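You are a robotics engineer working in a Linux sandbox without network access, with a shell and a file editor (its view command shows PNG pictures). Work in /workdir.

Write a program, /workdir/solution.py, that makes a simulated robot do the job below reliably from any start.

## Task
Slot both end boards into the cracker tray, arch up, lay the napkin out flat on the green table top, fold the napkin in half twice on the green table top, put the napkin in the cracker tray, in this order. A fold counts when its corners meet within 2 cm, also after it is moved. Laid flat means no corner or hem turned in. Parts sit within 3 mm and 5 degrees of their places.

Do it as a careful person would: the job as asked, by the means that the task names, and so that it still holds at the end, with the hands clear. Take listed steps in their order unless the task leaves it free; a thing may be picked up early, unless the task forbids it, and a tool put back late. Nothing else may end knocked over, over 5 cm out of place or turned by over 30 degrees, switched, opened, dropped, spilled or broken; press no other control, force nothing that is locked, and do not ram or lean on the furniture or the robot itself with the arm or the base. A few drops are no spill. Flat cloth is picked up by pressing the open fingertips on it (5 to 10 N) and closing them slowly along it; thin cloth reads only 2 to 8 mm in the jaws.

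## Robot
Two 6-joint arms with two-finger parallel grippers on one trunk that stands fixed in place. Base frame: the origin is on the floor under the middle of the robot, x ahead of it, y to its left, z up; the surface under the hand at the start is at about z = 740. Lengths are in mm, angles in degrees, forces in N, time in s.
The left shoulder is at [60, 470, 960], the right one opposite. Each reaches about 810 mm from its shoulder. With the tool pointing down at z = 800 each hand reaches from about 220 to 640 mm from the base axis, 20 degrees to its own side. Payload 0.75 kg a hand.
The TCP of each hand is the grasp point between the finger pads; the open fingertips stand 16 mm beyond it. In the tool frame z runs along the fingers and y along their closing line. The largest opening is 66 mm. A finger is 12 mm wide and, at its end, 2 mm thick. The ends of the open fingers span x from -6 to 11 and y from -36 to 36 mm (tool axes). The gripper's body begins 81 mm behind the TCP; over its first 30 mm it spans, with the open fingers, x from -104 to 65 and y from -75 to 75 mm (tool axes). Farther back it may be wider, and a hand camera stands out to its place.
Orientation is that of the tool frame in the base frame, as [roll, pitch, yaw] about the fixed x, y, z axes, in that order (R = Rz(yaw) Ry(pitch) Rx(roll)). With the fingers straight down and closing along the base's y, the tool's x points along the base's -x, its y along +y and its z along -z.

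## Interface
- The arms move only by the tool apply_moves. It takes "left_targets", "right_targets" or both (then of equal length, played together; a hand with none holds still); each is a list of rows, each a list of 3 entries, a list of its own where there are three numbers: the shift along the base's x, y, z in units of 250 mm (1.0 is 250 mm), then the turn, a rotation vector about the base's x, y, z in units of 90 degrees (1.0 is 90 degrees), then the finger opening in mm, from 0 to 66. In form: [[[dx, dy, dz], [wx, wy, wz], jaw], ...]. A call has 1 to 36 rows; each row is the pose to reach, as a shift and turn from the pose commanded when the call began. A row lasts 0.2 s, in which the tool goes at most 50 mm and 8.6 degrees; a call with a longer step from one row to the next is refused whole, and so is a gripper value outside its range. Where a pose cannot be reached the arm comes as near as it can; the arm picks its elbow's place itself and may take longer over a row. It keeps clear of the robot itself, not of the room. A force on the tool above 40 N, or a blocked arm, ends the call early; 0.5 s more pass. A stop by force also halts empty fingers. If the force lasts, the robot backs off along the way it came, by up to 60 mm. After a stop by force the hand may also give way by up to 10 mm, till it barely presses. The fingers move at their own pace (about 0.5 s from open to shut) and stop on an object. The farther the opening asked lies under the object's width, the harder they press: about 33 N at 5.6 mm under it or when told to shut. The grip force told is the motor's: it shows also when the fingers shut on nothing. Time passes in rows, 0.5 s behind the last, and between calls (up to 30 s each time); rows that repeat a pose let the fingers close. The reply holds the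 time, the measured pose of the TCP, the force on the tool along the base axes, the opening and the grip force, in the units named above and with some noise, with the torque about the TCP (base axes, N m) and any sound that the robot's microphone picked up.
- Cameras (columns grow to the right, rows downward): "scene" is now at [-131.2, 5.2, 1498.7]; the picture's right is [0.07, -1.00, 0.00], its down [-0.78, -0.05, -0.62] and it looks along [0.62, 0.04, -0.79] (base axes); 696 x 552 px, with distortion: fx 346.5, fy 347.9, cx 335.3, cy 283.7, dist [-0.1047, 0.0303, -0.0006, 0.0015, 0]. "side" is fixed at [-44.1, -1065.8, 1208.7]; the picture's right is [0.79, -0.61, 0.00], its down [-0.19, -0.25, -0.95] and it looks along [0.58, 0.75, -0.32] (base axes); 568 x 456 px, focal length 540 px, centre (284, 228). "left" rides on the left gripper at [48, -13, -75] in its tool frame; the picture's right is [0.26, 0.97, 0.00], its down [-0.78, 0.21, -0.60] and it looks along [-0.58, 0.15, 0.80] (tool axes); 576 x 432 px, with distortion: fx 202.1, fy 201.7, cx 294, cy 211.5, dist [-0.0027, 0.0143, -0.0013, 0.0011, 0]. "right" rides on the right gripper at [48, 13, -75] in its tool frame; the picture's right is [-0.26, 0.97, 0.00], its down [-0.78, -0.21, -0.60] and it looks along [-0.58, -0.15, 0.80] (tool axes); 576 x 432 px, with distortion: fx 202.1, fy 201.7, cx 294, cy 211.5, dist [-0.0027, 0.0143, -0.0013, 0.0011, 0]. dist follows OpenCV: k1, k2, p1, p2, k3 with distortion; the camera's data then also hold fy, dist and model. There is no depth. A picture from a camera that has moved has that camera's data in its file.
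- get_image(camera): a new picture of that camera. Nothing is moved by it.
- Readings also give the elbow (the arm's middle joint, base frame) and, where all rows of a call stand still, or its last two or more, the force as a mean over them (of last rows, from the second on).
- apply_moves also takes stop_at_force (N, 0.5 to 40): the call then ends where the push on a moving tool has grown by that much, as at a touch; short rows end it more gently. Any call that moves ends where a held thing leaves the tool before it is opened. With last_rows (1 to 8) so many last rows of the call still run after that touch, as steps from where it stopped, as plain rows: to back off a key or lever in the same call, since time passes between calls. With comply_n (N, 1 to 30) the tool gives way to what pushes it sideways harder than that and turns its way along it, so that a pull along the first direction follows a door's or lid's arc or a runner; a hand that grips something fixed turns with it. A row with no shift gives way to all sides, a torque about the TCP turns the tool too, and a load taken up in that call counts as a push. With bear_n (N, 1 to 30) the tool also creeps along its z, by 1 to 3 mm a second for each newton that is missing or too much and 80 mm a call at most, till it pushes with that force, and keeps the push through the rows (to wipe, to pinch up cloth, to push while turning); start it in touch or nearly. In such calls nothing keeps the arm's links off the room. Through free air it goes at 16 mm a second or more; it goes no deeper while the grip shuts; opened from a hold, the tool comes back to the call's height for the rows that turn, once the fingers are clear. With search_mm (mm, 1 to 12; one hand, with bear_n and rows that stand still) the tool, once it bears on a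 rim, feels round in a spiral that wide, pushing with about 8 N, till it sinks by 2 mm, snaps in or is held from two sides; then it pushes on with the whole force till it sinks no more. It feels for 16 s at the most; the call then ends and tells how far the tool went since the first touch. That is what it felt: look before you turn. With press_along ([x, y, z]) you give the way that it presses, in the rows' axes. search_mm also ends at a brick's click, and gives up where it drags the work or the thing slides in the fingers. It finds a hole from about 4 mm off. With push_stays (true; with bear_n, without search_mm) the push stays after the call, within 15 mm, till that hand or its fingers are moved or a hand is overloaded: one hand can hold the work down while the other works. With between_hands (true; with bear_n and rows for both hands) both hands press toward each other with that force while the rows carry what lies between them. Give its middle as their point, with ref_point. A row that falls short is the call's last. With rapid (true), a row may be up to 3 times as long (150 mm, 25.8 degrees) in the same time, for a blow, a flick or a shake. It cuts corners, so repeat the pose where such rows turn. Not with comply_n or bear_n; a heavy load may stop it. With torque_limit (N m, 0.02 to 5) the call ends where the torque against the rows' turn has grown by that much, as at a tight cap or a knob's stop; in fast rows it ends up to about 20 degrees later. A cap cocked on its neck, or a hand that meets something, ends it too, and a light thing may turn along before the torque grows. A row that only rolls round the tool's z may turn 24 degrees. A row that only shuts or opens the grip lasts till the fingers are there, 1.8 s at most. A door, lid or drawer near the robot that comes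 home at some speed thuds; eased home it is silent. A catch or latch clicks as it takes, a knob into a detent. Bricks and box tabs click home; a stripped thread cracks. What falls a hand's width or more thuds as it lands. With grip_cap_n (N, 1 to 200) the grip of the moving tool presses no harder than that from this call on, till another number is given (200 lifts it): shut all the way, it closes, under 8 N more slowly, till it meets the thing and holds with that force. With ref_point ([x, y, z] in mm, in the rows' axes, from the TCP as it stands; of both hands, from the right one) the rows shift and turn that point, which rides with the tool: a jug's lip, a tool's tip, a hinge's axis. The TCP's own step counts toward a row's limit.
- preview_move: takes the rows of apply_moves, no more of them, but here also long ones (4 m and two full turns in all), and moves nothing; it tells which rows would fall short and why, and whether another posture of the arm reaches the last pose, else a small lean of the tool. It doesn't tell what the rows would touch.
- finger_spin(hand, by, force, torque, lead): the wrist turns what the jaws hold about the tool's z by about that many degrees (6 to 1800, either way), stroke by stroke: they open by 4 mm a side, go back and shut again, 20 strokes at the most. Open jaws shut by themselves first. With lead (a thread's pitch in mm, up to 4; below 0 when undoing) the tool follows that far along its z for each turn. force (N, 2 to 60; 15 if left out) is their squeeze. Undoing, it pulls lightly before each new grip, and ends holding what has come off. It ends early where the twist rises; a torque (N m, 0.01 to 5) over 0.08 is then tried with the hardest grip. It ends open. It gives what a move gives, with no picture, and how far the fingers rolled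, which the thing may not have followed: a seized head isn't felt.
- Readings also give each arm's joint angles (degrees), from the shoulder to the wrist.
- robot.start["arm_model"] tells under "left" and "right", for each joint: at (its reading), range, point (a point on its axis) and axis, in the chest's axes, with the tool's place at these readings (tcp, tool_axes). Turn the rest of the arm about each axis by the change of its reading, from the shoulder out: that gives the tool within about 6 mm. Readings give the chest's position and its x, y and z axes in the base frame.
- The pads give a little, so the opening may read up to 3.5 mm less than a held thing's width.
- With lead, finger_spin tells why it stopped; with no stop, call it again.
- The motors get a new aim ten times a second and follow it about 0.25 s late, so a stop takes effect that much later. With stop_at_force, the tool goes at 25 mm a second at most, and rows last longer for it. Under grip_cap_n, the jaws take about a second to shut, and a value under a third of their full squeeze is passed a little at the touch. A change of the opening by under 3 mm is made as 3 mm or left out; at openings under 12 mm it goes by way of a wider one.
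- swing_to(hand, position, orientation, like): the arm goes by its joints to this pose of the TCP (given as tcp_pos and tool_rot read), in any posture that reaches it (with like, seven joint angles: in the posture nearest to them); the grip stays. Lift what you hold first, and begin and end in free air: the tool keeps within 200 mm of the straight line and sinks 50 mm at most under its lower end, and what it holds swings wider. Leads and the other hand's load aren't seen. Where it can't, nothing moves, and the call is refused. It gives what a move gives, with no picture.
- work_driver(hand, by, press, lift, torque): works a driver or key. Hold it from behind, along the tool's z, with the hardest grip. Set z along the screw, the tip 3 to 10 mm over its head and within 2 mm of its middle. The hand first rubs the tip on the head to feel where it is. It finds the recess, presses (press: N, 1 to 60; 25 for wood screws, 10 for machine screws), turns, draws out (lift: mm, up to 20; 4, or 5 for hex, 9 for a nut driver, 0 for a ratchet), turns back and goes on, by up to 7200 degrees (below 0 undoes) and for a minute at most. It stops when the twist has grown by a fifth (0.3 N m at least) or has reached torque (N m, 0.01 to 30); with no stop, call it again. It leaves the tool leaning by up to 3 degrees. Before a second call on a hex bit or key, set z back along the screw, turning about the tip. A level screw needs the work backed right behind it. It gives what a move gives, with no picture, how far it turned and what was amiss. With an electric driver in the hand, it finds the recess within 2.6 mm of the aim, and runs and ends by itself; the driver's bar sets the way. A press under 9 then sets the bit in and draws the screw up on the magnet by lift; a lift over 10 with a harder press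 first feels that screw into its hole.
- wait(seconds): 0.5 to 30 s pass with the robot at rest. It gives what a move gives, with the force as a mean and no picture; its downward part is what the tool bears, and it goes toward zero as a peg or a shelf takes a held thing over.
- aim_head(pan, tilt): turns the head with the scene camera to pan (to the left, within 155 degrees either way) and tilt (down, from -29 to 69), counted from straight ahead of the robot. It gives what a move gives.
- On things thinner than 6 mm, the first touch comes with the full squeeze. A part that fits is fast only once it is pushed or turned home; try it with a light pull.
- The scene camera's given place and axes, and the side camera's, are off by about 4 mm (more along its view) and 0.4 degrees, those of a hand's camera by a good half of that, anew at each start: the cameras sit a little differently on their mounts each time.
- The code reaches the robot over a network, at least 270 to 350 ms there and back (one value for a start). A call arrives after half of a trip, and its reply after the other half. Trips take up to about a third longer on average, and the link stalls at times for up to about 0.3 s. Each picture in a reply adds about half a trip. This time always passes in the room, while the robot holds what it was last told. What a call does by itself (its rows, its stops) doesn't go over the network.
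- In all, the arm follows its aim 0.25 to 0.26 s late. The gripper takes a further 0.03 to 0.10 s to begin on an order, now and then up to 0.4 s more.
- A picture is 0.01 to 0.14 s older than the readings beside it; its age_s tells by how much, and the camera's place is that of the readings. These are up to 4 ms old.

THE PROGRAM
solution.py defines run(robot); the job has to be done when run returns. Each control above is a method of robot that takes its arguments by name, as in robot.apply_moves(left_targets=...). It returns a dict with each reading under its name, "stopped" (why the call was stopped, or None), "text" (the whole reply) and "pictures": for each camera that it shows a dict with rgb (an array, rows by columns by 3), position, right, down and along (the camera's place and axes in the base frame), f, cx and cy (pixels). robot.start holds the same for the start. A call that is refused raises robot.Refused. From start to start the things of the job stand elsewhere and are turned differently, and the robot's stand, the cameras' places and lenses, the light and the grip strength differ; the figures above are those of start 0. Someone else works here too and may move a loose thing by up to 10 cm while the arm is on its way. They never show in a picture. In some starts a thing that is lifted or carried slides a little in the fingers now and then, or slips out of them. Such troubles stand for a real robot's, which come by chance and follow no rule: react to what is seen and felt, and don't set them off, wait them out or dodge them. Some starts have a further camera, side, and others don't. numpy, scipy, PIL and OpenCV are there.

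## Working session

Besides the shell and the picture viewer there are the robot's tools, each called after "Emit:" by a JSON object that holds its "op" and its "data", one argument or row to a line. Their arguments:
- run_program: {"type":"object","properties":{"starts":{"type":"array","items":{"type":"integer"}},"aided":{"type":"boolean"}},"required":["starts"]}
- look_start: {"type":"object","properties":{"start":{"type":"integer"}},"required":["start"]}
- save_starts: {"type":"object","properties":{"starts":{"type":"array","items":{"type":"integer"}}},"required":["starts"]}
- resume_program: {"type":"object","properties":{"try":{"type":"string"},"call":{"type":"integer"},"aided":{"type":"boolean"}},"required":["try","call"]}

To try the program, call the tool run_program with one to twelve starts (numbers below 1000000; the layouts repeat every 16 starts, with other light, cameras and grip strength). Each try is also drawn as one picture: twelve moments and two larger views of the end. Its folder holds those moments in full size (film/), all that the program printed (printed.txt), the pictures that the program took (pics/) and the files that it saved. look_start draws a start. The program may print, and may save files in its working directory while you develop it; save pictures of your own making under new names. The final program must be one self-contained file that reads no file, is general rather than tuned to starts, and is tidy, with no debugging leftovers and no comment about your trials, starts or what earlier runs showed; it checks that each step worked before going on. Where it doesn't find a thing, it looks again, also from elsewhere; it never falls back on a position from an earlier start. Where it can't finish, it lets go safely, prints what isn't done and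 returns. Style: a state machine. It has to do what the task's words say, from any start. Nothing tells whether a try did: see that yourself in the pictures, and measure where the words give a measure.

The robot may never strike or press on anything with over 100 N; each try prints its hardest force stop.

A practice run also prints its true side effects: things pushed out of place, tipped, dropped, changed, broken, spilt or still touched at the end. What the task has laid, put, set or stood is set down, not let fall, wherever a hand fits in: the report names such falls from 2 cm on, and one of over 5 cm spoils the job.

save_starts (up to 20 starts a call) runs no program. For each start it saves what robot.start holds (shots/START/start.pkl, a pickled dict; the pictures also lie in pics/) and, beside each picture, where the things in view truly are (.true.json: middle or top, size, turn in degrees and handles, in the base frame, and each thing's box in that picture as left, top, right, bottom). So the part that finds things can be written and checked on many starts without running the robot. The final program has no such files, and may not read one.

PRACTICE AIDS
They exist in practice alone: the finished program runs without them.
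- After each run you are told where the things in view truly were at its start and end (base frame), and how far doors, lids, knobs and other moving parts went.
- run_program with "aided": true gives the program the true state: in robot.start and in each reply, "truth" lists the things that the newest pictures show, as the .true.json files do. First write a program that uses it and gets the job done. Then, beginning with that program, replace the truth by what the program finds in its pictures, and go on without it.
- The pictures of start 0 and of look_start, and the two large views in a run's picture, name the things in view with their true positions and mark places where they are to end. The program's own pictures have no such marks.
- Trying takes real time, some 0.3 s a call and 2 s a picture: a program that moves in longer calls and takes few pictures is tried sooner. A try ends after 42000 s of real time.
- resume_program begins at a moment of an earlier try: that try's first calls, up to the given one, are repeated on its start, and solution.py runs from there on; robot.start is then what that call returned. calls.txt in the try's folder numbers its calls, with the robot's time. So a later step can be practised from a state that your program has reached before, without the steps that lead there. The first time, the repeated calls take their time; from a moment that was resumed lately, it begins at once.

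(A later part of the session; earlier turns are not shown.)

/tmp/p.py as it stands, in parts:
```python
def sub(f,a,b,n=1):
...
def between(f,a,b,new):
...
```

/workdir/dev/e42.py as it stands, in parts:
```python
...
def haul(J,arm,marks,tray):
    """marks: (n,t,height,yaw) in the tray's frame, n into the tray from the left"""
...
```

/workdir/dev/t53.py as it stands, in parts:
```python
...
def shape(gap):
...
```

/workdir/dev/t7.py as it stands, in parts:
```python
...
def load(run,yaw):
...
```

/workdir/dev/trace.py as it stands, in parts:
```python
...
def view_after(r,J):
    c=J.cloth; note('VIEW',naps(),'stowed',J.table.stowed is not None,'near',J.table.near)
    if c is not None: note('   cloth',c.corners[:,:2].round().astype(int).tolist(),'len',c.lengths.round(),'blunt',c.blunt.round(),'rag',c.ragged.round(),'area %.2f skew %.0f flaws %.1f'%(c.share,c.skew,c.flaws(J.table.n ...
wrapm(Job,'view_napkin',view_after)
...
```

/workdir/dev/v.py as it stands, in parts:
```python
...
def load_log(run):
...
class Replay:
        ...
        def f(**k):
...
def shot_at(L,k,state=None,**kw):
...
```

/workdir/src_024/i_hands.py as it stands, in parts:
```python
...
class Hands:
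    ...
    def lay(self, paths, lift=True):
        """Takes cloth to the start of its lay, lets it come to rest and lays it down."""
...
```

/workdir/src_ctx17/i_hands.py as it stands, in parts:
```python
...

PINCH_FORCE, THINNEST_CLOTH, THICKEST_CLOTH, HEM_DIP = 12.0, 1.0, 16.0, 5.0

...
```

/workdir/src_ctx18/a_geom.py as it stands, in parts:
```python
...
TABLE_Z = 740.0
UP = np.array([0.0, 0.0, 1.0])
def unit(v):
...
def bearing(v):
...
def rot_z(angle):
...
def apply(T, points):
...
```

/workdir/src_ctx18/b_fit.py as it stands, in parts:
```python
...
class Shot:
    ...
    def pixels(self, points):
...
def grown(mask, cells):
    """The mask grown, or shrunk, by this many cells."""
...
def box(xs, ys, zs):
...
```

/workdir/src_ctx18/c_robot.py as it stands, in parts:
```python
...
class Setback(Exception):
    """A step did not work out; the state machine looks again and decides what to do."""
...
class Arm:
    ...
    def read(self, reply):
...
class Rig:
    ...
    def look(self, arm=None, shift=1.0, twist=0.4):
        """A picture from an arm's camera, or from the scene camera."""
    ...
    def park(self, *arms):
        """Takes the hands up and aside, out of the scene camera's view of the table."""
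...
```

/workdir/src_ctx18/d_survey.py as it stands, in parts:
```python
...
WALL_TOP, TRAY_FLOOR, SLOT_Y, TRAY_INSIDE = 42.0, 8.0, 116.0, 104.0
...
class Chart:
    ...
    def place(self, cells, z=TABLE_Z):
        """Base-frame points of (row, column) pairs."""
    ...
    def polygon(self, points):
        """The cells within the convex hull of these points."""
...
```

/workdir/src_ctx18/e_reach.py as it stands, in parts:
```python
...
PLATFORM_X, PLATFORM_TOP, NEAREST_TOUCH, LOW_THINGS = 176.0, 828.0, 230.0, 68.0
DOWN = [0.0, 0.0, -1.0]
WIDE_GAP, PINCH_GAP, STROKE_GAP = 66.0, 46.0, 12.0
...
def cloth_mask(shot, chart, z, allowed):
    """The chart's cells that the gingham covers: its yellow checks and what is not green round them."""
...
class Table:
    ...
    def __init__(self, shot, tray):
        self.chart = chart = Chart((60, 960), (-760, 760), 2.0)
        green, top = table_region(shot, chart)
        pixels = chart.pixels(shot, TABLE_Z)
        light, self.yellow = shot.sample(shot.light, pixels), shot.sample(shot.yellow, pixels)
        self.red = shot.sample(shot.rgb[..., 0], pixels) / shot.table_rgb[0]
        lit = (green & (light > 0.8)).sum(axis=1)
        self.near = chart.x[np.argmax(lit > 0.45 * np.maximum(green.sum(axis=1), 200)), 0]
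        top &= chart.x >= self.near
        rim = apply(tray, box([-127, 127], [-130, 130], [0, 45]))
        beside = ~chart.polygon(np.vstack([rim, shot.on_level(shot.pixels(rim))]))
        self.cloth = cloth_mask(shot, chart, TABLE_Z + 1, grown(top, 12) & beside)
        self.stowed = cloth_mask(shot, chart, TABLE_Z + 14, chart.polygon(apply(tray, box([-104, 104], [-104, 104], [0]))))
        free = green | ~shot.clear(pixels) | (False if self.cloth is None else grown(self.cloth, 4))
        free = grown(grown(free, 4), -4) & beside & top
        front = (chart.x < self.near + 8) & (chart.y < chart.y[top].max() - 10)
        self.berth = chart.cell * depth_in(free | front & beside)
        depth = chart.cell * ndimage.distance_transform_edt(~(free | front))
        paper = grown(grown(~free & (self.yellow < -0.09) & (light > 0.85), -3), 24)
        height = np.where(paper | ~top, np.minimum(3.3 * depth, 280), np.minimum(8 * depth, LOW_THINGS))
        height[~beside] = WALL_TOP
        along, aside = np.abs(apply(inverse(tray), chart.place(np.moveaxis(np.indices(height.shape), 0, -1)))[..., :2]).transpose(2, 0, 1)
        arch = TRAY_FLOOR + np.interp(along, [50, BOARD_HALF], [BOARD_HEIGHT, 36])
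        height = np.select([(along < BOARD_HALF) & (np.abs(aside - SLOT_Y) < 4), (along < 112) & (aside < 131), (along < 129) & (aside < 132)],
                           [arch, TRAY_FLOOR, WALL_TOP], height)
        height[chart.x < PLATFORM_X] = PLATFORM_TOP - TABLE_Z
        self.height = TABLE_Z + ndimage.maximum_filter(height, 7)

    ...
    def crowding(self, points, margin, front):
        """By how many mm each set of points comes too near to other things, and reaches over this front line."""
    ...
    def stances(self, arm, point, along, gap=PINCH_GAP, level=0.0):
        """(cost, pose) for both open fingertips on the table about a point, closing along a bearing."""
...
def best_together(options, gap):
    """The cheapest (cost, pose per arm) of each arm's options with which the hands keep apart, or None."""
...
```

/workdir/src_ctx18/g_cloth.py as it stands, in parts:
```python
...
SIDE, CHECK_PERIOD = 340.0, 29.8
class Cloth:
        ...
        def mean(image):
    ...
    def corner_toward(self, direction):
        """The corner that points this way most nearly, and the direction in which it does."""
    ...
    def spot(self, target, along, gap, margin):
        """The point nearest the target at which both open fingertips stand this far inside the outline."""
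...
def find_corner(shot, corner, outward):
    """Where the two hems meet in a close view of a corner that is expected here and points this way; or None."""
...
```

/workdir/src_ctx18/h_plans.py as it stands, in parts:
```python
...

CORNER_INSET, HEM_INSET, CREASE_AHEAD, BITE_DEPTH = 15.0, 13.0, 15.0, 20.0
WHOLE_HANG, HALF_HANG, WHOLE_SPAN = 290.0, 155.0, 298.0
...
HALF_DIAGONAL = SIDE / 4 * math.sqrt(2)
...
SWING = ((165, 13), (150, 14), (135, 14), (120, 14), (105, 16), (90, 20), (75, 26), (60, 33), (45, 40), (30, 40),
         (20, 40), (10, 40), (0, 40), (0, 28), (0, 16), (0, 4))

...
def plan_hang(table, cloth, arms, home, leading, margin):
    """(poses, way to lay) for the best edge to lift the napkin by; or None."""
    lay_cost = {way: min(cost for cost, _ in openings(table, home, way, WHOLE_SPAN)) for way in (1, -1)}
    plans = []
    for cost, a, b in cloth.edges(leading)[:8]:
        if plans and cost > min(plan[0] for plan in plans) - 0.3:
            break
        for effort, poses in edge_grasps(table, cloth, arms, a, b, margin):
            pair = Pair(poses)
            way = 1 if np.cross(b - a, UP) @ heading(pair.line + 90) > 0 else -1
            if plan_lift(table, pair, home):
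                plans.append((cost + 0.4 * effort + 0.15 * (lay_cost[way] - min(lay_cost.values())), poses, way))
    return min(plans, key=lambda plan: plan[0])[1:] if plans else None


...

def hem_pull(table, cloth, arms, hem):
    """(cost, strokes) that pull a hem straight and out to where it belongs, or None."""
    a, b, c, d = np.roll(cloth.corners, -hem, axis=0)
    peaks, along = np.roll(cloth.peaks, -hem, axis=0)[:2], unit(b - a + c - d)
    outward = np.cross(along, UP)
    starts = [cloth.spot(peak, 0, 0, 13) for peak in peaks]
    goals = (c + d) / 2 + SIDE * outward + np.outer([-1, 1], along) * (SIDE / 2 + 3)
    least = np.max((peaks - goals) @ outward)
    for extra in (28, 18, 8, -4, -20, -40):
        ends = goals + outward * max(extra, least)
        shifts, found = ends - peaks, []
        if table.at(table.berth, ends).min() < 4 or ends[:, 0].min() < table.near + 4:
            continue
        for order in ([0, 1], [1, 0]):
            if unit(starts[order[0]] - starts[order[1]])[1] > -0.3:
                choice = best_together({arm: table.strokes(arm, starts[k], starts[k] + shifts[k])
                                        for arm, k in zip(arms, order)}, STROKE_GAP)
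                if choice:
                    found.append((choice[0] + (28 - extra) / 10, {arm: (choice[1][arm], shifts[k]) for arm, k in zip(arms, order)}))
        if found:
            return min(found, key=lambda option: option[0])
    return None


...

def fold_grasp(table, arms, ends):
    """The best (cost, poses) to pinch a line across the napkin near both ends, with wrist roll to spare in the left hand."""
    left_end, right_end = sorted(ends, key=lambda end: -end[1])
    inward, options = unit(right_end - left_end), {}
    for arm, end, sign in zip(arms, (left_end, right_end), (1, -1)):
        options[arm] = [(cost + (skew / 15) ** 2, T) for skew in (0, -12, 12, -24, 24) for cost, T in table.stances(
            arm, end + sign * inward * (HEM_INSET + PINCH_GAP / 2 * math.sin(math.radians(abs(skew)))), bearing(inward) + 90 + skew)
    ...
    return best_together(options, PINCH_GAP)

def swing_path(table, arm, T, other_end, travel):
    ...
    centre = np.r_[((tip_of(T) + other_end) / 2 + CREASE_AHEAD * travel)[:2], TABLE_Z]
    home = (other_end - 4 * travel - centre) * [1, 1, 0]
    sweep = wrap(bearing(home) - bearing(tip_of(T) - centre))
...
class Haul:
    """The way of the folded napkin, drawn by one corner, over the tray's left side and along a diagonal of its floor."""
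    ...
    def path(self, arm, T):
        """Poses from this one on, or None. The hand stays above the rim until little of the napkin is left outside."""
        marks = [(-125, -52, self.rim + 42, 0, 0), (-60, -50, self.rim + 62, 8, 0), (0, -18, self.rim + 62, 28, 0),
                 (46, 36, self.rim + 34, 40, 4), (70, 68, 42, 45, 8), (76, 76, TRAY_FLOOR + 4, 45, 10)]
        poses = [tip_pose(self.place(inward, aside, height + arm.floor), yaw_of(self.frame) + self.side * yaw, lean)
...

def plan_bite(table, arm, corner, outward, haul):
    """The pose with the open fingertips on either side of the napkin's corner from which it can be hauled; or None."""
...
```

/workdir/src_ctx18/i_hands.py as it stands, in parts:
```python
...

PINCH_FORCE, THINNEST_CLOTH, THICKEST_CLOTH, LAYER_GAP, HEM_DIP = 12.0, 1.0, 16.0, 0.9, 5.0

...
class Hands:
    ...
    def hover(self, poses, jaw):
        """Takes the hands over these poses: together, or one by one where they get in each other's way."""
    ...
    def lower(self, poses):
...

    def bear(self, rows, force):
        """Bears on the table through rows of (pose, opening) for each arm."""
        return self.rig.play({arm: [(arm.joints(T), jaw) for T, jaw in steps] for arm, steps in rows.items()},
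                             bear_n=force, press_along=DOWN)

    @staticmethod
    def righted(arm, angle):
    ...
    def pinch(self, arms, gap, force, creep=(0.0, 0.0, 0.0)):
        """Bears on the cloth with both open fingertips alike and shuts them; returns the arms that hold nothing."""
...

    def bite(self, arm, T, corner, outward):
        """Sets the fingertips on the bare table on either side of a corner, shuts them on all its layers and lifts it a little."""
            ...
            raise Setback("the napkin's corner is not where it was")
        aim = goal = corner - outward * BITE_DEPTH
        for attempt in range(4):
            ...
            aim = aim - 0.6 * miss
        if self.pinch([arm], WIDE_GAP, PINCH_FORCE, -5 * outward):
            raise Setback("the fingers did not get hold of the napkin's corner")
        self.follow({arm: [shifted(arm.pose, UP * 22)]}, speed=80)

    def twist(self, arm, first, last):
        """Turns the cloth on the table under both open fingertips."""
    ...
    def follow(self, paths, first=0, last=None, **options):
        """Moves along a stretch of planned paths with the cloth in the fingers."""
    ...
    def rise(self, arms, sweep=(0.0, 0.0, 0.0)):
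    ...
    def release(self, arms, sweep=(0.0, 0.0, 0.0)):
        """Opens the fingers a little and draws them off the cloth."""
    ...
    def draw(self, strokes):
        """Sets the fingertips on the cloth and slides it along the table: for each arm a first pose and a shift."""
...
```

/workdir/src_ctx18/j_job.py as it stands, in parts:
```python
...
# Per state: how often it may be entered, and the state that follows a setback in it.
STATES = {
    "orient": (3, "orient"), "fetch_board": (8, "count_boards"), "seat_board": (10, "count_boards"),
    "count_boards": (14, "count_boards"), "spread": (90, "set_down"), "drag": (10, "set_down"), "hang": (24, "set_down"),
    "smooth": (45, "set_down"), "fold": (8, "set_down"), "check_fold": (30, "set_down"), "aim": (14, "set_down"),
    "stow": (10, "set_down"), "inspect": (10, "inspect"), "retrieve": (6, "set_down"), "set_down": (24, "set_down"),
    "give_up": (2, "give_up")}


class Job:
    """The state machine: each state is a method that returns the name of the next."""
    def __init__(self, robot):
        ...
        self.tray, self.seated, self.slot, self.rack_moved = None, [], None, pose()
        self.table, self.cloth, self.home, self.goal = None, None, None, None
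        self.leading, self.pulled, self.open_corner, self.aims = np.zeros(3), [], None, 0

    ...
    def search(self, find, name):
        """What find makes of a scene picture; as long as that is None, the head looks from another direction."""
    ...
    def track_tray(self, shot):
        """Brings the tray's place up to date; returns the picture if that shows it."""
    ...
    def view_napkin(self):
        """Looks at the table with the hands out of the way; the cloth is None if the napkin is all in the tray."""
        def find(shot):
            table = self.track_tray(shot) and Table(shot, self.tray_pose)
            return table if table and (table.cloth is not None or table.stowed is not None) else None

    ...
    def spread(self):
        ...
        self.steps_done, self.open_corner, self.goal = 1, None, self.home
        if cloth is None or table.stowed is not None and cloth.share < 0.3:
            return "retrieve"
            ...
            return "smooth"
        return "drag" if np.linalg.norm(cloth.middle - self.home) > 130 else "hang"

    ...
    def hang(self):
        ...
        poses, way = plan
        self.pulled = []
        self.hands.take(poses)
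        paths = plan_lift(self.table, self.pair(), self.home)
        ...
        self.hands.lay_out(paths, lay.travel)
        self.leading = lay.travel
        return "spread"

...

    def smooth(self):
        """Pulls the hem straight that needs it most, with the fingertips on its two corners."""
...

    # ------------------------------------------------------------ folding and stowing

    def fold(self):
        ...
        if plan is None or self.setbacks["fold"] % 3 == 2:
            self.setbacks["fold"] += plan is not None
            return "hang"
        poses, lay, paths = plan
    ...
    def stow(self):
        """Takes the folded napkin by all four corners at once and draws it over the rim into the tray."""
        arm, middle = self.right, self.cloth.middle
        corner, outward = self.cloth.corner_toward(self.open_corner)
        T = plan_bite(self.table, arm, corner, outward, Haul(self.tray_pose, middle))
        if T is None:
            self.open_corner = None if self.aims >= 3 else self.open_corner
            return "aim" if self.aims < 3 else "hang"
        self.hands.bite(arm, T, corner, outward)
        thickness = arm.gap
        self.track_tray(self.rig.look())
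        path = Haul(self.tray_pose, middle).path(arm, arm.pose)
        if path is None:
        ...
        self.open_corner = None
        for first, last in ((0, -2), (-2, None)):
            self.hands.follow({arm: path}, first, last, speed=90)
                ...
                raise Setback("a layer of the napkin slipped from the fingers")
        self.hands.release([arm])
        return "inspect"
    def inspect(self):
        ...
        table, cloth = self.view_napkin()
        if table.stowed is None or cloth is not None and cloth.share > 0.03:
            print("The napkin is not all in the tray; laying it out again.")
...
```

```bash
cd /workdir/dev; sed -n 1,122p ../src/a_geom.py | grep -n "^def \|^class \|^[A-Z_, ]* = " ; sed -n 1,110p ../src/b_fit.py; cat > t70.py <<'E'
from v import *
ims=[]
for run,k in (('061_start35',321),('061_start45',253),('061_start32',182),('061_start41',234),('061_start43',194)):
    L=load_log(run); st=sorted(glob.glob('/workdir/runs/%s/state_*.pkl'%run),key=lambda f:int(f[:-4].split('_')[-1]))[-1]
    g,sh=shot_at(L,k,st); tray=pickle.load(open(st,'rb'))['tray']
    c=sh.pixels(tray[None,:3,3]+UP*20)[0].astype(int)
    ims.append(cv2.resize(sh.rgb[c[1]-70:c[1]+70,c[0]-85:c[0]+85,::-1].astype(np.uint8),None,fx=3,fy=3,interpolation=cv2.INTER_CUBIC))
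ims.append(ims[0]*0)
cv2.imwrite('/workdir/v/a.png',np.vstack([np.hstack(ims[:3]),np.hstack(ims[3:])]))
E
python3 t70.py
```

```text
12:TABLE_Z = 740.0
13:UP = np.array([0.0, 0.0, 1.0])
16:def unit(v):
21:def heading(angle):
26:def bearing(v):
30:def wrap(angle, period=360.0):
34:def turn(vector):
39:def turn_vector(matrix):
43:def rot_x(angle):
48:def rot_y(angle):
53:def rot_z(angle):
58:def pose(position=(0, 0, 0), rotation=None):
66:def inverse(T):
70:def apply(T, points):
74:def shifted(T, shift):
78:def blend(A, B, part):
84:def apart(A, B):
89:def yaw_of(T):
95:SHOULDER = {"left": np.array([60.0, 470.0, 960.0]), "right": np.array([60.0, -470.0, 960.0])}
96:UPPER_ARM = np.array([60.0, 0.0, 300.0])
97:FOREARM, WRIST_TO_TCP, TIP = 300.0, 199.7, 16.0
98:JOINT_LOW = np.array([-175.0, -104.0, 14.0, -175.0, -105.0, -175.0])
99:JOINT_HIGH = np.array([175.0, 70.0, 178.0, 175.0, 126.0, 175.0])
102:def forward(hand, q):
109:def joints_for(hand, T):
120:    M = (rot_z(q[0]) @ rot_y(q[1] + q[2])).T @ T[:3, :3]


# ---------------------------------------------------------------- pictures and fitting of solid models

class Play:
    """An unknown small shift and turn, and how large (mm, degrees) it may be."""

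    def __init__(self, shift=0.0, twist=0.0):
        self.spread = np.maximum(np.r_[np.broadcast_to(shift, 3), np.broadcast_to(twist, 3)], 1e-3)
        self.change, self.error = np.zeros(6), self.spread

    @property
    def matrix(self):
        return pose(self.change[:3], turn(self.change[3:]))


class Frame:
    """A pose to be estimated: a guess in its parent's axes, and the play that it has."""

    def __init__(self, guess, play=None, parent=None):
        self.guess, self.play, self.parent = guess, play, parent

    @property
    def local(self):
        return self.guess if self.play is None else self.guess @ self.play.matrix

    @property
    def world(self):
        return self.local if self.parent is None else self.parent.world @ self.local

    def chain(self):
        """This frame and its ancestors, as far as they have play."""
        return [self] * (self.play is not None) + ([] if self.parent is None else self.parent.chain())


class Shot:
    """One picture, its lens and the frame of its camera."""

    def __init__(self, picture, frame):
        self.frame = frame
        self.rgb = np.asarray(picture["rgb"], np.float32)
        self.focal = np.array([picture["f"], picture.get("fy", picture["f"])], float)
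        self.centre = np.array([picture["cx"], picture["cy"]], float)
        self.dist = np.asarray(picture.get("dist", np.zeros(5)), float)
        self.hand = None
        self.hidden = np.zeros(self.rgb.shape[:2], np.uint8)
        self.smooth = cv2.GaussianBlur(self.rgb, (0, 0), 0.7)
        log = np.log(self.smooth + 4)
        red, yellow, light = log[..., 0] - log[..., 1], log[..., 1] - log[..., 2], self.smooth[..., 1]
        lit = light > 45
        green = lit & (red < np.percentile(red[lit], 2) + 0.07) if lit.any() else ~lit
        self.table_rgb = np.median(self.smooth[green], axis=0)
        self.red = red - np.median(red[green])
        self.yellow = yellow - np.median(yellow[green])
        self.light = light / np.median(light[green])

    def lens(self, local):
        """Pixels of points given in the camera's axes."""
        x, y = (local[..., :2] / np.maximum(local[..., 2:], 1.0)).T
        k1, k2, p1, p2, _ = self.dist
        r = np.minimum(x * x + y * y, 3.5)
        k = 1 + k1 * r + k2 * r * r
        bent = [x * k + 2 * p1 * x * y + p2 * (r + 2 * x * x), y * k + 2 * p2 * x * y + p1 * (r + 2 * y * y)]
        return np.array(bent).T * self.focal + self.centre

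    def pixels(self, points):
        return self.lens(apply(inverse(self.frame.world), points))

    def rays(self, pixels):
        K = np.array([[self.focal[0], 0, self.centre[0]], [0, self.focal[1], self.centre[1]], [0, 0, 1]])
        flat = cv2.undistortPoints(np.asarray(pixels, float).reshape(-1, 1, 2), K, self.dist)[:, 0]
        return np.c_[flat, np.ones(len(flat))] @ self.frame.world[:3, :3].T

    def on_level(self, pixels, z=TABLE_Z):
        eye, rays = self.frame.world[:3, 3], self.rays(pixels)
        return eye + rays * ((z - eye[2]) / np.minimum(rays[:, 2], -1e-3))[:, None]

    def sample(self, image, pixels, outside=0):
        pixels = np.asarray(pixels, np.float32)
        return cv2.remap(image, pixels[..., 0], pixels[..., 1], cv2.INTER_LINEAR,
                         borderMode=cv2.BORDER_CONSTANT, borderValue=outside)

    def clear(self, pixels):
        """Which of these pixels lie in the picture and are not covered by the robot."""
        return self.sample(self.hidden, pixels, 255) == 0

    def hide(self, points, margin):
        """Marks the outline of a convex part of the robot as covered."""
        local = apply(inverse(self.frame.world), points)
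        ahead, behind = local[local[:, 2] > 12], local[local[:, 2] <= 12]
        if not len(ahead):
            return
        local = np.vstack([ahead] + [a + (behind - a) * (a[2] - 12) / (a[2] - behind[:, 2:]) for a in ahead])
        hull = cv2.convexHull(np.clip(self.lens(local), -30000, 30000).astype(np.int32))
        cv2.fillConvexPoly(self.hidden, hull, 255)
        cv2.polylines(self.hidden, [hull], True, 255, 2 * margin)

    def trim_hidden(self):
        """Frees the marked pixels that plainly do not show the robot's dark grey."""
        red = cv2.GaussianBlur(self.red, (0, 0), 1.0)
        grey = (self.hidden > 0) & ((np.abs(red - 0.16) < 0.115) | (self.light < 0.13))
        self.hidden &= 255 * grown(grown(grey, -2), 5).astype(np.uint8)


def grown(mask, cells):
    """The mask grown, or shrunk, by this many cells."""
    disc = cv2.getStructuringElement(cv2.MORPH_ELLIPSE, (2 * round(abs(cells)) + 1,) * 2)
    return (cv2.dilate if cells > 0 else cv2.erode)(mask.astype(np.uint8), disc) > 0
```

View /workdir/v/a.png

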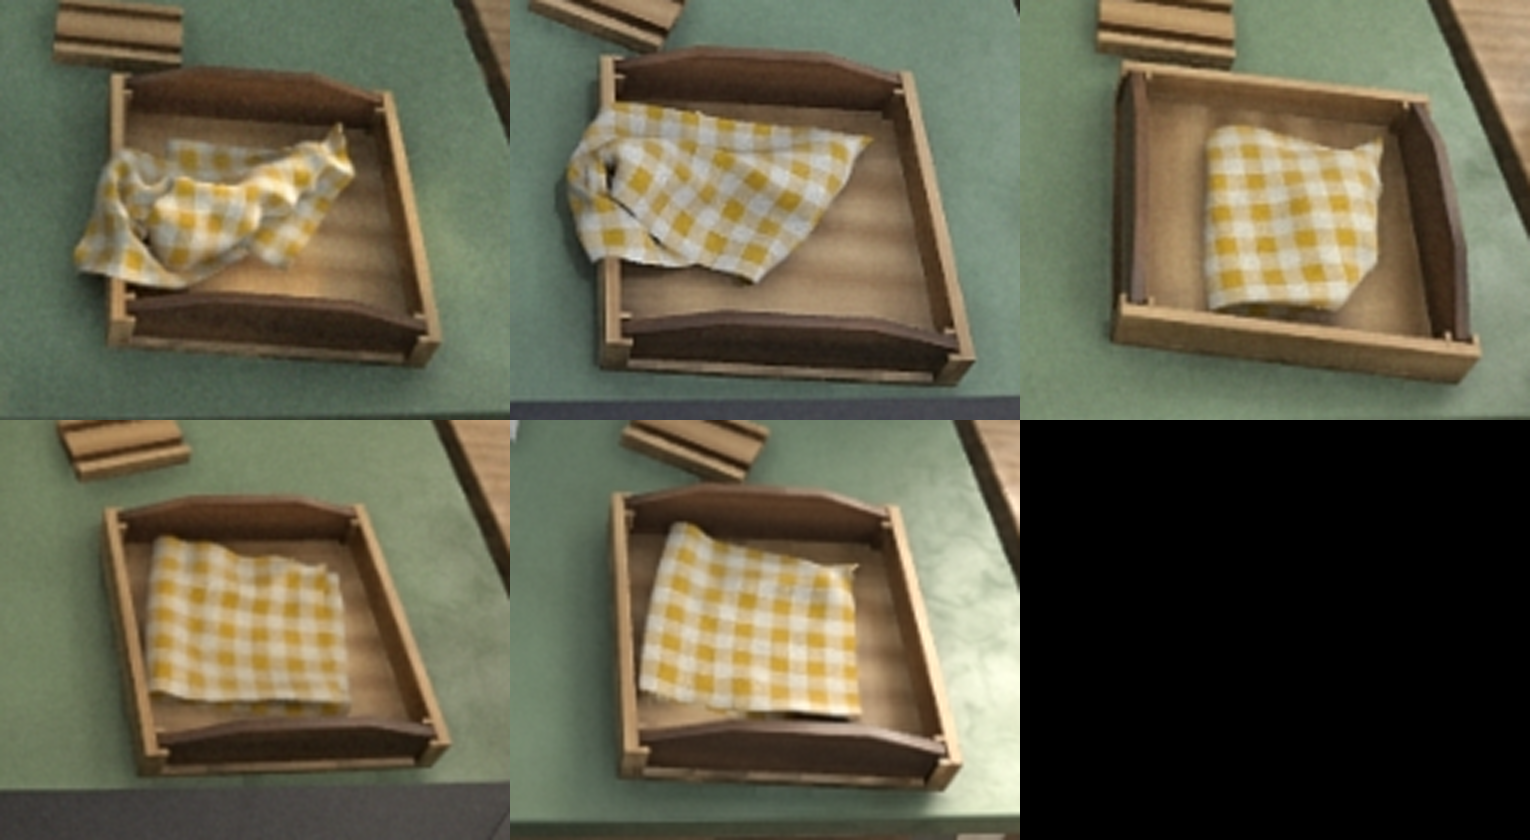

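```bash
cd /workdir; ls runs/061_start32/ runs/061_start32/film | head -40; ls runs/061_start32/pics | tail -8; sed -n 172,184p runs/061_start32/calls.txt | cut -c1-150
```

```text
runs/061_start32/:
calls.txt
dev.txt
film
film.png
log.pkl
pics
printed.txt
solution.py
state_0.pkl
state_105.pkl
state_107.pkl
state_121.pkl
state_123.pkl
state_137.pkl
state_139.pkl
state_154.pkl
state_156.pkl
state_16.pkl
state_163.pkl
state_165.pkl
state_180.pkl
state_182.pkl
state_26.pkl
state_39.pkl
state_50.pkl
state_63.pkl
state_65.pkl
state_71.pkl
state_73.pkl
state_89.pkl
state_91.pkl
state_97.pkl
state_99.pkl

runs/061_start32/film:
00_0s.png
01_29s.png
02_51s.png
03_79s.png
200_right.json
200_right.png
208_right.json
208_right.png
209_scene.json
209_scene.png
215_scene.json
215_scene.png
172 421.4 s apply_moves
173 423.6 s apply_moves
174 424.9 s apply_moves
175 425.2 s get_image
176 425.8 s get_image
177 431.5 s apply_moves
178 433.6 s apply_moves
179 435.4 s apply_moves
180 437.1 s apply_moves
181 443.6 s apply_moves
182 443.9 s get_image
```

```bash
cd /workdir; ls runs/061_start32/film; python3 - <<'E'
import cv2,glob,numpy as np
fs=sorted(glob.glob('runs/061_start32/film/*.png'))[-3:]
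ims=[cv2.imread(f) for f in fs]; print([i.shape for i in ims],fs)
h=560; cv2.imwrite('v/a.png',np.hstack([cv2.resize(i,(int(i.shape[1]*h/i.shape[0]),h)) for i in ims[-2:]]))
E
```

```text
00_0s.png
01_29s.png
02_51s.png
03_79s.png
04_108s.png
05_142s.png
06_196s.png
07_262s.png
08_323s.png
09_366s.png
10_408s.png
11_444s.png
[(400, 640, 3), (400, 640, 3), (400, 640, 3)] ['runs/061_start32/film/09_366s.png', 'runs/061_start32/film/10_408s.png', 'runs/061_start32/film/11_444s.png']
```

View /workdir/v/a.png

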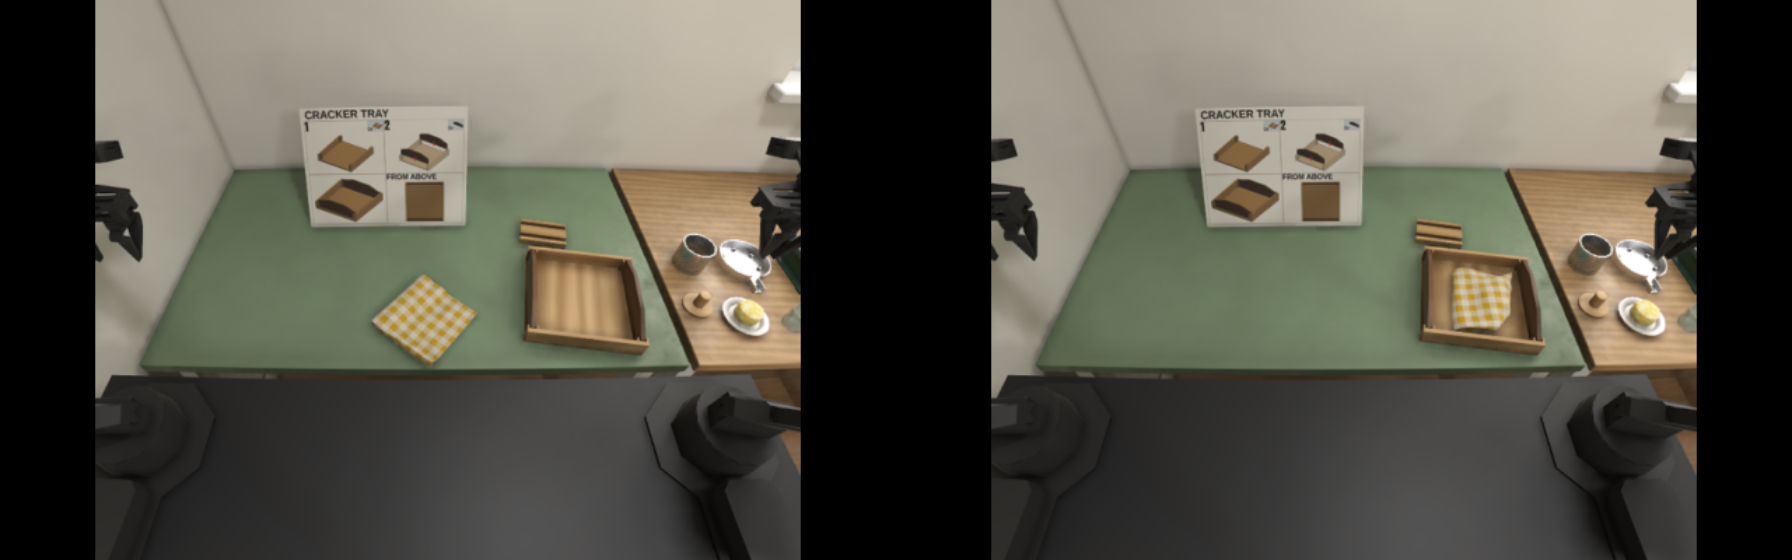

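```bash
cd /workdir; cat dev/p.py; cat > /tmp/ed1.py <<'E'
import sys; sys.path.insert(0,'/workdir/dev')
from p import *
between('h_plans','def hem_pull(','def fold_grasp(','''def resting_place(table, arms, home):
    """The corners of the best place for the open napkin: all on the free table, and handy for folding."""
    places = []
    for dx, dy, yaw in itertools.product(range(-8, 41, 8), range(-48, 49, 12), (0, -6, 6)):
        corners = home + [dx, dy, 0] + (SIDE / 2 + 3) * np.array([[-1, -1, 0], [1, -1, 0], [1, 1, 0], [-1, 1, 0]]) @ rot_z(yaw).T
        near, over = table.crowding(np.linspace(corners, np.roll(corners, -1, axis=0), 12).reshape(-1, 3), 14, table.near + 26)
        places.append((near / 3 + (over / 9) ** 2 + (dx / 40) ** 2 + (dy / 50) ** 2 + abs(yaw) / 5, corners))
    places = [(cost, fold_grasp(table, arms, (corners[[0, 2]] + corners[[1, 3]]) / 2 + [8, 0, 0]), corners)
              for cost, corners in sorted(places, key=lambda place: place[0])[:20]]
    return min(places, key=lambda place: place[0] + (0.3 * place[1][0] if place[1] else 10))[2]


def pair_strokes(table, arms, starts, ends):
    """{arm: (first pose, shift)} for the left and the right hand's strokes between these points; or None."""
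    choice = best_together({arm: table.strokes(arm, a, b) for arm, a, b in zip(arms, starts, ends)}, STROKE_GAP)
    return choice and {arm: (choice[1][arm], b - a) for arm, a, b in zip(arms, starts, ends)}


def plan_shove(table, cloth, arms, rest):
    """Strokes that push the napkin squarely toward the robot until its near part hangs over the table's edge; or None."""
    near_right, far_right, far_left, near_left = cloth.corners
    ahead = unit(far_right - near_right + far_left - near_left)
    far = table.near + SIDE - np.clip(2 * cloth.tuck + 25, 70, 100)
    for back, aside in itertools.product((0, 25, 50), (128, 110)):
        x = max(NEAREST_TOUCH + 4, table.near + 28) + back
        starts = [(far_right + far_left) / 2 + (x - far) * ahead + side * aside * np.cross(UP, ahead) for side in (1, -1)]
        ends = [np.array([x, rest[:, 1].mean() + side * (aside + 2), TABLE_Z]) for side in (1, -1)]
        strokes = pair_strokes(table, arms, starts, ends)
        if strokes:
            return strokes
    return None


def plan_draw_back(table, cloth, arms, rest):
    """Strokes that draw the napkin by its far corners to its resting place; or None."""
    for back in (0, 40, 80, 120):
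        starts = [cloth.spot(cloth.peaks[k] - [back, 0, 0], 0, 0, 16) for k in (2, 1)]
        if any(start is None for start in starts):
            return None
        shifts = rest[[2, 1]] - cloth.corners[[2, 1]] + [[0, 2, 0], [0, -2, 0]]
        strokes = pair_strokes(table, arms, starts, starts + shifts)
        if strokes:
            return strokes
    return None


''')
sub('h_plans','''for skew in (0, -12, 12, -24, 24) for cost''','''for skew in (0, -12, 12, -24, 24, -36, 36) for cost''')
sub('h_plans','''(20, 40), (10, 40), (0, 40), (0, 28), (0, 16), (0, 4))''','''(20, 40), (7, 40), (5, 26), (2, 13), (0, 4))''')
sub('h_plans','home = (other_end - 4 * travel - centre)','home = (other_end - centre)')
sub('h_plans','''(-60, -50, self.rim + 62, 8, 0), (0, -18, self.rim + 62, 28, 0),
                 (46, 36, self.rim + 34, 40, 4), (70, 68, 42, 45, 8)''','''(-60, -50, self.rim + 58, 8, 0), (0, -18, self.rim / 3 + 88, 28, 0),
                 (46, 36, 72, 40, 4), (70, 68, 40, 45, 8)''')
sub('h_plans','CORNER_INSET, HEM_INSET, CREASE_AHEAD, BITE_DEPTH = 15.0, 13.0, 15.0, 20.0','CORNER_INSET, HEM_INSET, CREASE_AHEAD, BITE_DEPTH, PIN_INSET = 15.0, 13.0, 15.0, 21.0, 32.0')
between('h_plans','def plan_bite(',None,'''def plan_bite(table, arms, corner, outward, haul):
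    """Poses for the right hand's open fingertips on either side of the napkin's corner and the left hand's on the opposite one."""
    left, right = arms
    bites = [(cost, T) for cost, T in table.stances(right, corner - outward * BITE_DEPTH, bearing(outward) + 90, WIDE_GAP)
             if T[:3, 0] @ outward > 0 and haul.path(right, T)]
    pin = corner - outward * (2 * HALF_DIAGONAL - PIN_INSET)
    choice = best_together({left: table.strokes(left, pin, pin), right: bites}, WIDE_GAP)
    return choice and choice[1]
''')
sub('h_plans','''                plans.append((cost + 0.4 * effort + 0.15 * (lay_cost[way] - min(lay_cost.values())), poses, way))''','''                plans.append((cost + 0.4 * effort + 0.15 * (lay_cost[way] - min(lay_cost.values())) + 0.7 * (way < 0), poses, way))''')

between('g_cloth','    @property\n    def nearly_open','    @property\n    def folded','''    @property
    def nearly_open(self):
        return self.share > 0.8 and self.lengths.min() > 260 and self.blunt.max() < 45

    @property
    def tuck(self):
        """How much of the napkin's length is missing at the near hem, on the worse side."""
        return max(SIDE + 6 - self.lengths[0] + self.blunt[0], SIDE + 6 - self.lengths[2] + self.blunt[3])

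    @property
    def far_half_flat(self):
        return self.nearly_open and self.blunt[1:3].max() < 8 and self.ragged[1] < 10 and self.lengths[1] > SIDE - 10

    @property
    def flaws(self):
        """How far the napkin is from lying flat and square; under 1 it does."""
        return max((SIDE + 6 - self.lengths.min()) / 10, self.blunt.max() / 7, self.ragged.max() / 10, abs(self.skew) / 14,
                   (1.03 - self.share) / 0.04)

''')

sub('e_reach','''        free = green | ~shot''','''        over = cloth_mask(shot, chart, TABLE_Z + WALL_TOP, chart.polygon(apply(tray, box([-170, 170], [-170, 170], [0]))))
        ring = chart.polygon(rim) & ~grown(chart.polygon(rim), -3)
        self.draped = over is not None and np.sum(over & ring) > 40
        free = green | ~shot''')

between('i_hands','    def bite(','        aim = goal =','''    def bite(self, poses, pinning, arm, corner, outward):
        """Sets the fingertips on the bare table on either side of a corner, shuts them on all its layers and lifts it a little.

        The other hand pins the napkin meanwhile, or the closing fingers would squeeze the corner out.
        """
        self.hover(poses, {pinning: STROKE_GAP, arm: WIDE_GAP})
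        self.lower({pinning: poses[pinning]})
        self.bear({pinning: [(pinning.pose, STROKE_GAP)] * 3}, 6, push_stays=True)
        T, corner = poses[arm], find_corner(self.rig.look(arm), corner + UP * (arm.floor + 2), outward)
        if corner is None:
            raise Setback("the napkin's corner is not where it was")
''')
sub('i_hands','''        if self.pinch([arm], WIDE_GAP, PINCH_FORCE, -5 * outward):
            raise Setback("the fingers did not get hold of the napkin's corner")
''','''        if self.pinch([arm], WIDE_GAP, PINCH_FORCE, -5 * outward):
            raise Setback("the fingers did not get hold of the napkin's corner")
        self.rise([pinning])
        self.rig.park(pinning)
''')
sub('i_hands','def bear(self, rows, force):','def bear(self, rows, force, **options):')
sub('i_hands','bear_n=force, press_along=DOWN)\n\n    @static','bear_n=force, press_along=DOWN, **options)\n\n    @static')
sub('i_hands','PINCH_FORCE, THINNEST_CLOTH, THICKEST_CLOTH, LAYER_GAP, HEM_DIP = 12.0, 1.0, 16.0, 0.9, 5.0','PINCH_FORCE, THINNEST_CLOTH, THICKEST_CLOTH, HEM_DIP = 12.0, 1.0, 16.0, 5.0')
E
echo ok
```

```text
def sub(f,a,b,n=1):
    f='/workdir/src/'+f+('' if f.endswith('.py') else '.py')
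    s=open(f).read(); assert s.count(a)>=1,(f,a); assert n!=1 or s.count(a)==1,(f,a,s.count(a)); open(f,'w').write(s.replace(a,b))
def between(f,a,b,new):
    f='/workdir/src/'+f+('' if f.endswith('.py') else '.py')
    s=open(f).read(); i=s.index(a); j=s.index(b,i) if b else len(s); open(f,'w').write(s[:i]+new+s[j:])
ok
```

```bash
cd /workdir; python3 /tmp/ed1.py && cat > /tmp/ed2.py <<'E'
import sys; sys.path.insert(0,'/workdir/dev')
from p import *
between('j_job','STATES = {','class Job','''STATES = {
    "orient": (4, "orient"), "fetch_board": (8, "count_boards"), "seat_board": (10, "count_boards"),
    "count_boards": (14, "count_boards"), "spread": (80, "set_down"), "drag": (10, "set_down"), "hang": (22, "set_down"),
    "shove": (18, "set_down"), "draw_back": (18, "set_down"), "fold": (8, "set_down"), "check_fold": (30, "set_down"),
    "aim": (14, "set_down"), "stow": (10, "set_down"), "inspect": (10, "inspect"), "retrieve": (6, "set_down"),
    "set_down": (24, "set_down"), "give_up": (2, "give_up")}


''')
sub('j_job','''self.table, self.cloth, self.home, self.goal = None, None, None, None
        self.leading, self.pulled, self.open_corner, self.aims = np.zeros(3), [], None, 0''','''self.table, self.cloth, self.home, self.goal, self.rest = None, None, None, None, None
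        self.leading, self.shoves_left, self.open_corner, self.aims = np.zeros(3), 1, None, 0''')
between('j_job','        if cloth is None or table.stowed is not None and','        return "drag" if np','''        if cloth is None or (table.stowed is not None or table.draped) and cloth.share < 0.3:
            return "retrieve"
        if cloth.flaws < 1 and cloth.outline[:, 0].min() > table.near + 4:
            self.steps_done = 2
            return "fold"
        if cloth.far_half_flat and cloth.tuck < 75 and self.shoves_left:
            return "shove"
''')
sub('j_job','''        self.pulled = []
''','''        self.shoves_left = 1
''')
sub('j_job','''        self.leading = lay.travel
''','''        self.leading, self.shoves_left = lay.travel, 2 if lay.way > 0 else 1
''')
between('j_job','    def smooth(self)','    # ------------------------------------------------------------ folding','''    def shove(self):
        """Pushes the napkin over the table's near edge, where a hem that is turned in drops open."""
        self.shoves_left -= 1
        self.rest = resting_place(self.table, self.arms, self.home)
        strokes = plan_shove(self.table, self.cloth, self.arms, self.rest)
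        if strokes is None:
            return "hang"
        self.hands.draw(strokes)
        return "draw_back"

    def draw_back(self):
        """Draws the napkin back onto the table by its far corners, which pulls it smooth."""
        table, cloth = self.view_napkin()
        strokes = cloth and plan_draw_back(table, cloth, self.arms, self.rest)
        if not strokes:
            return "spread" if cloth is None else "drag"
        self.hands.draw(strokes)
        return "spread"

''')
sub('j_job','''            self.setbacks["fold"] += plan is not None
            return "hang"''','''            self.setbacks["fold"] += plan is not None
            return "shove" if self.shoves_left else "hang"''')
between('j_job','        arm, middle = self.right, self.cloth.middle','        self.track_tray(self.rig.look())\n        path','''        arm, middle = self.right, self.cloth.middle
        corner, outward = self.cloth.corner_toward(self.open_corner)
        poses = plan_bite(self.table, self.arms, corner, outward, Haul(self.tray_pose, middle))
        if poses is None:
            self.open_corner = None if self.aims >= 3 else self.open_corner
            return "aim" if self.aims < 3 else "hang"
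        self.hands.bite(poses, self.left, arm, corner, outward)
''')
between('j_job','        for first, last in ((0, -2)','        self.hands.release([arm])','''        self.hands.follow({arm: path}, speed=90)
''')
sub('j_job','if table.stowed is None or cloth is not None and cloth.share > 0.03:','if table.stowed is None or table.draped or cloth is not None and cloth.share > 0.03:')
sub('j_job','(table.cloth is not None or table.stowed is not None)','(table.cloth is not None or table.stowed is not None or table.draped)')
E
python3 /tmp/ed2.py; sed -i 's/c.flaws(J.table.near)/c.flaws/; s/^wrapm(Hands,.bear.,lambda r,H,rows,f:/wrapm(Hands,"bear",lambda r,H,rows,f,**k:/; s/^wrapm(Hands,.bite.*/wrapm(Hands,"bite",lambda r,H,P,pin,arm,*a:H.rig.look(arm),before=lambda H,P,*a:note("bite",posenote(P)))/' dev/trace.py
python3 - <<'E'
import re,glob
for f in sorted(glob.glob('/workdir/runs/061_start*/dev.txt')):
    t=open(f).read().split('\n'); v=False
    for i,l in enumerate(t[:-1]):
        if '] lay end' in l and 'travel [-' in l and 'yaw' in l: v=True
        if ' VIEW (' in l and v:
            v=False; m=t[i+1]
            if 'area' in m and float(re.search(r'area ([\d.]+)',m)[1])>.75: print(f[23:25],l[1:l.index(' ')],m[m.index('len'):].replace('. ',' ').replace('.]',']').replace('  ',' '))
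E
```

```text
32 123 len [331 347 339 329] blunt [13 6 3 4] rag [11 4 3 56] area 0.93 skew -18 flaws 7.0
35 105 len [372 482 334 415] blunt [87 1 0 3] rag [121 65 64 133] area 1.07 skew -67 flaws 16.6
35 121 len [390 364 297 323] blunt [7 6 1 6] rag [51 52 86 56] area 1.00 skew -73 flaws 10.8
35 139 len [314 347 301 341] blunt [10 5 3 12] rag [ 8 3 16 18] area 0.90 skew 5 flaws 4.9
35 262 len [330 348 339 334] blunt [11 4 3 5] rag [12 16 11 25] area 0.98 skew -15 flaws 3.1
36 162 len [328 341 330 334] blunt [134  6 19 30] rag [90 6 12 87] area 0.79 skew 16 flaws 13.4
38 147 len [341 340 356 340] blunt [ 9 39 25 8] rag [33 29 12 20] area 0.95 skew -5 flaws 4.2
38 238 len [328 341 353 349] blunt [ 1 20 9 5] rag [23 29 15 2] area 0.98 skew 2 flaws 3.6
38 272 len [308 325 284 325] blunt [1 1 3 0] rag [ 2 5 15 20] area 0.84 skew 16 flaws 7.0
38 308 len [281 324 313 321] blunt [7 4 7 3] rag [ 8 8 18 12] area 0.82 skew -21 flaws 7.3
40 112 len [282 344 289 337] blunt [10 2 2 5] rag [8 4 2 9] area 0.83 skew -10 flaws 7.3
40 232 len [337 345 342 330] blunt [ 2 17 1 14] rag [ 8 7 2 34] area 0.97 skew 7 flaws 4.2
41 146 len [353 339 297 324] blunt [12 37 1 1] rag [25 19 14 8] area 0.91 skew 17 flaws 5.3
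41 186 len [335 346 345 334] blunt [10 4 3 3] rag [8 3 1 9] area 0.99 skew -14 flaws 1.1
43 120 len [310 348 318 338] blunt [11 5 3 3] rag [13 4 4 27] area 0.94 skew -11 flaws 3.8
45 126 len [319 339 348 343] blunt [31 30 3 3] rag [29 9 2 38] area 0.93 skew -16 flaws 4.8
45 194 len [347 344 339 340] blunt [15 11 2 5] rag [5 5 6 4] area 1.01 skew -14 flaws 1.5
47 90 len [293 342 276 339] blunt [26 2 5 3] rag [12 3 3 15] area 0.83 skew 20 flaws 8.0
47 127 len [334 342 346 339] blunt [2 4 8 3] rag [15 4 2 8] area 1.00 skew -13 flaws 1.9
47 159 len [343 347 347 338] blunt [5 5 8 1] rag [ 3 4 2 34] area 0.99 skew -8 flaws 4.2
47 202 len [346 341 344 349] blunt [11 6 9 3] rag [6 2 2 3] area 1.03 skew -15 flaws 1.1
```

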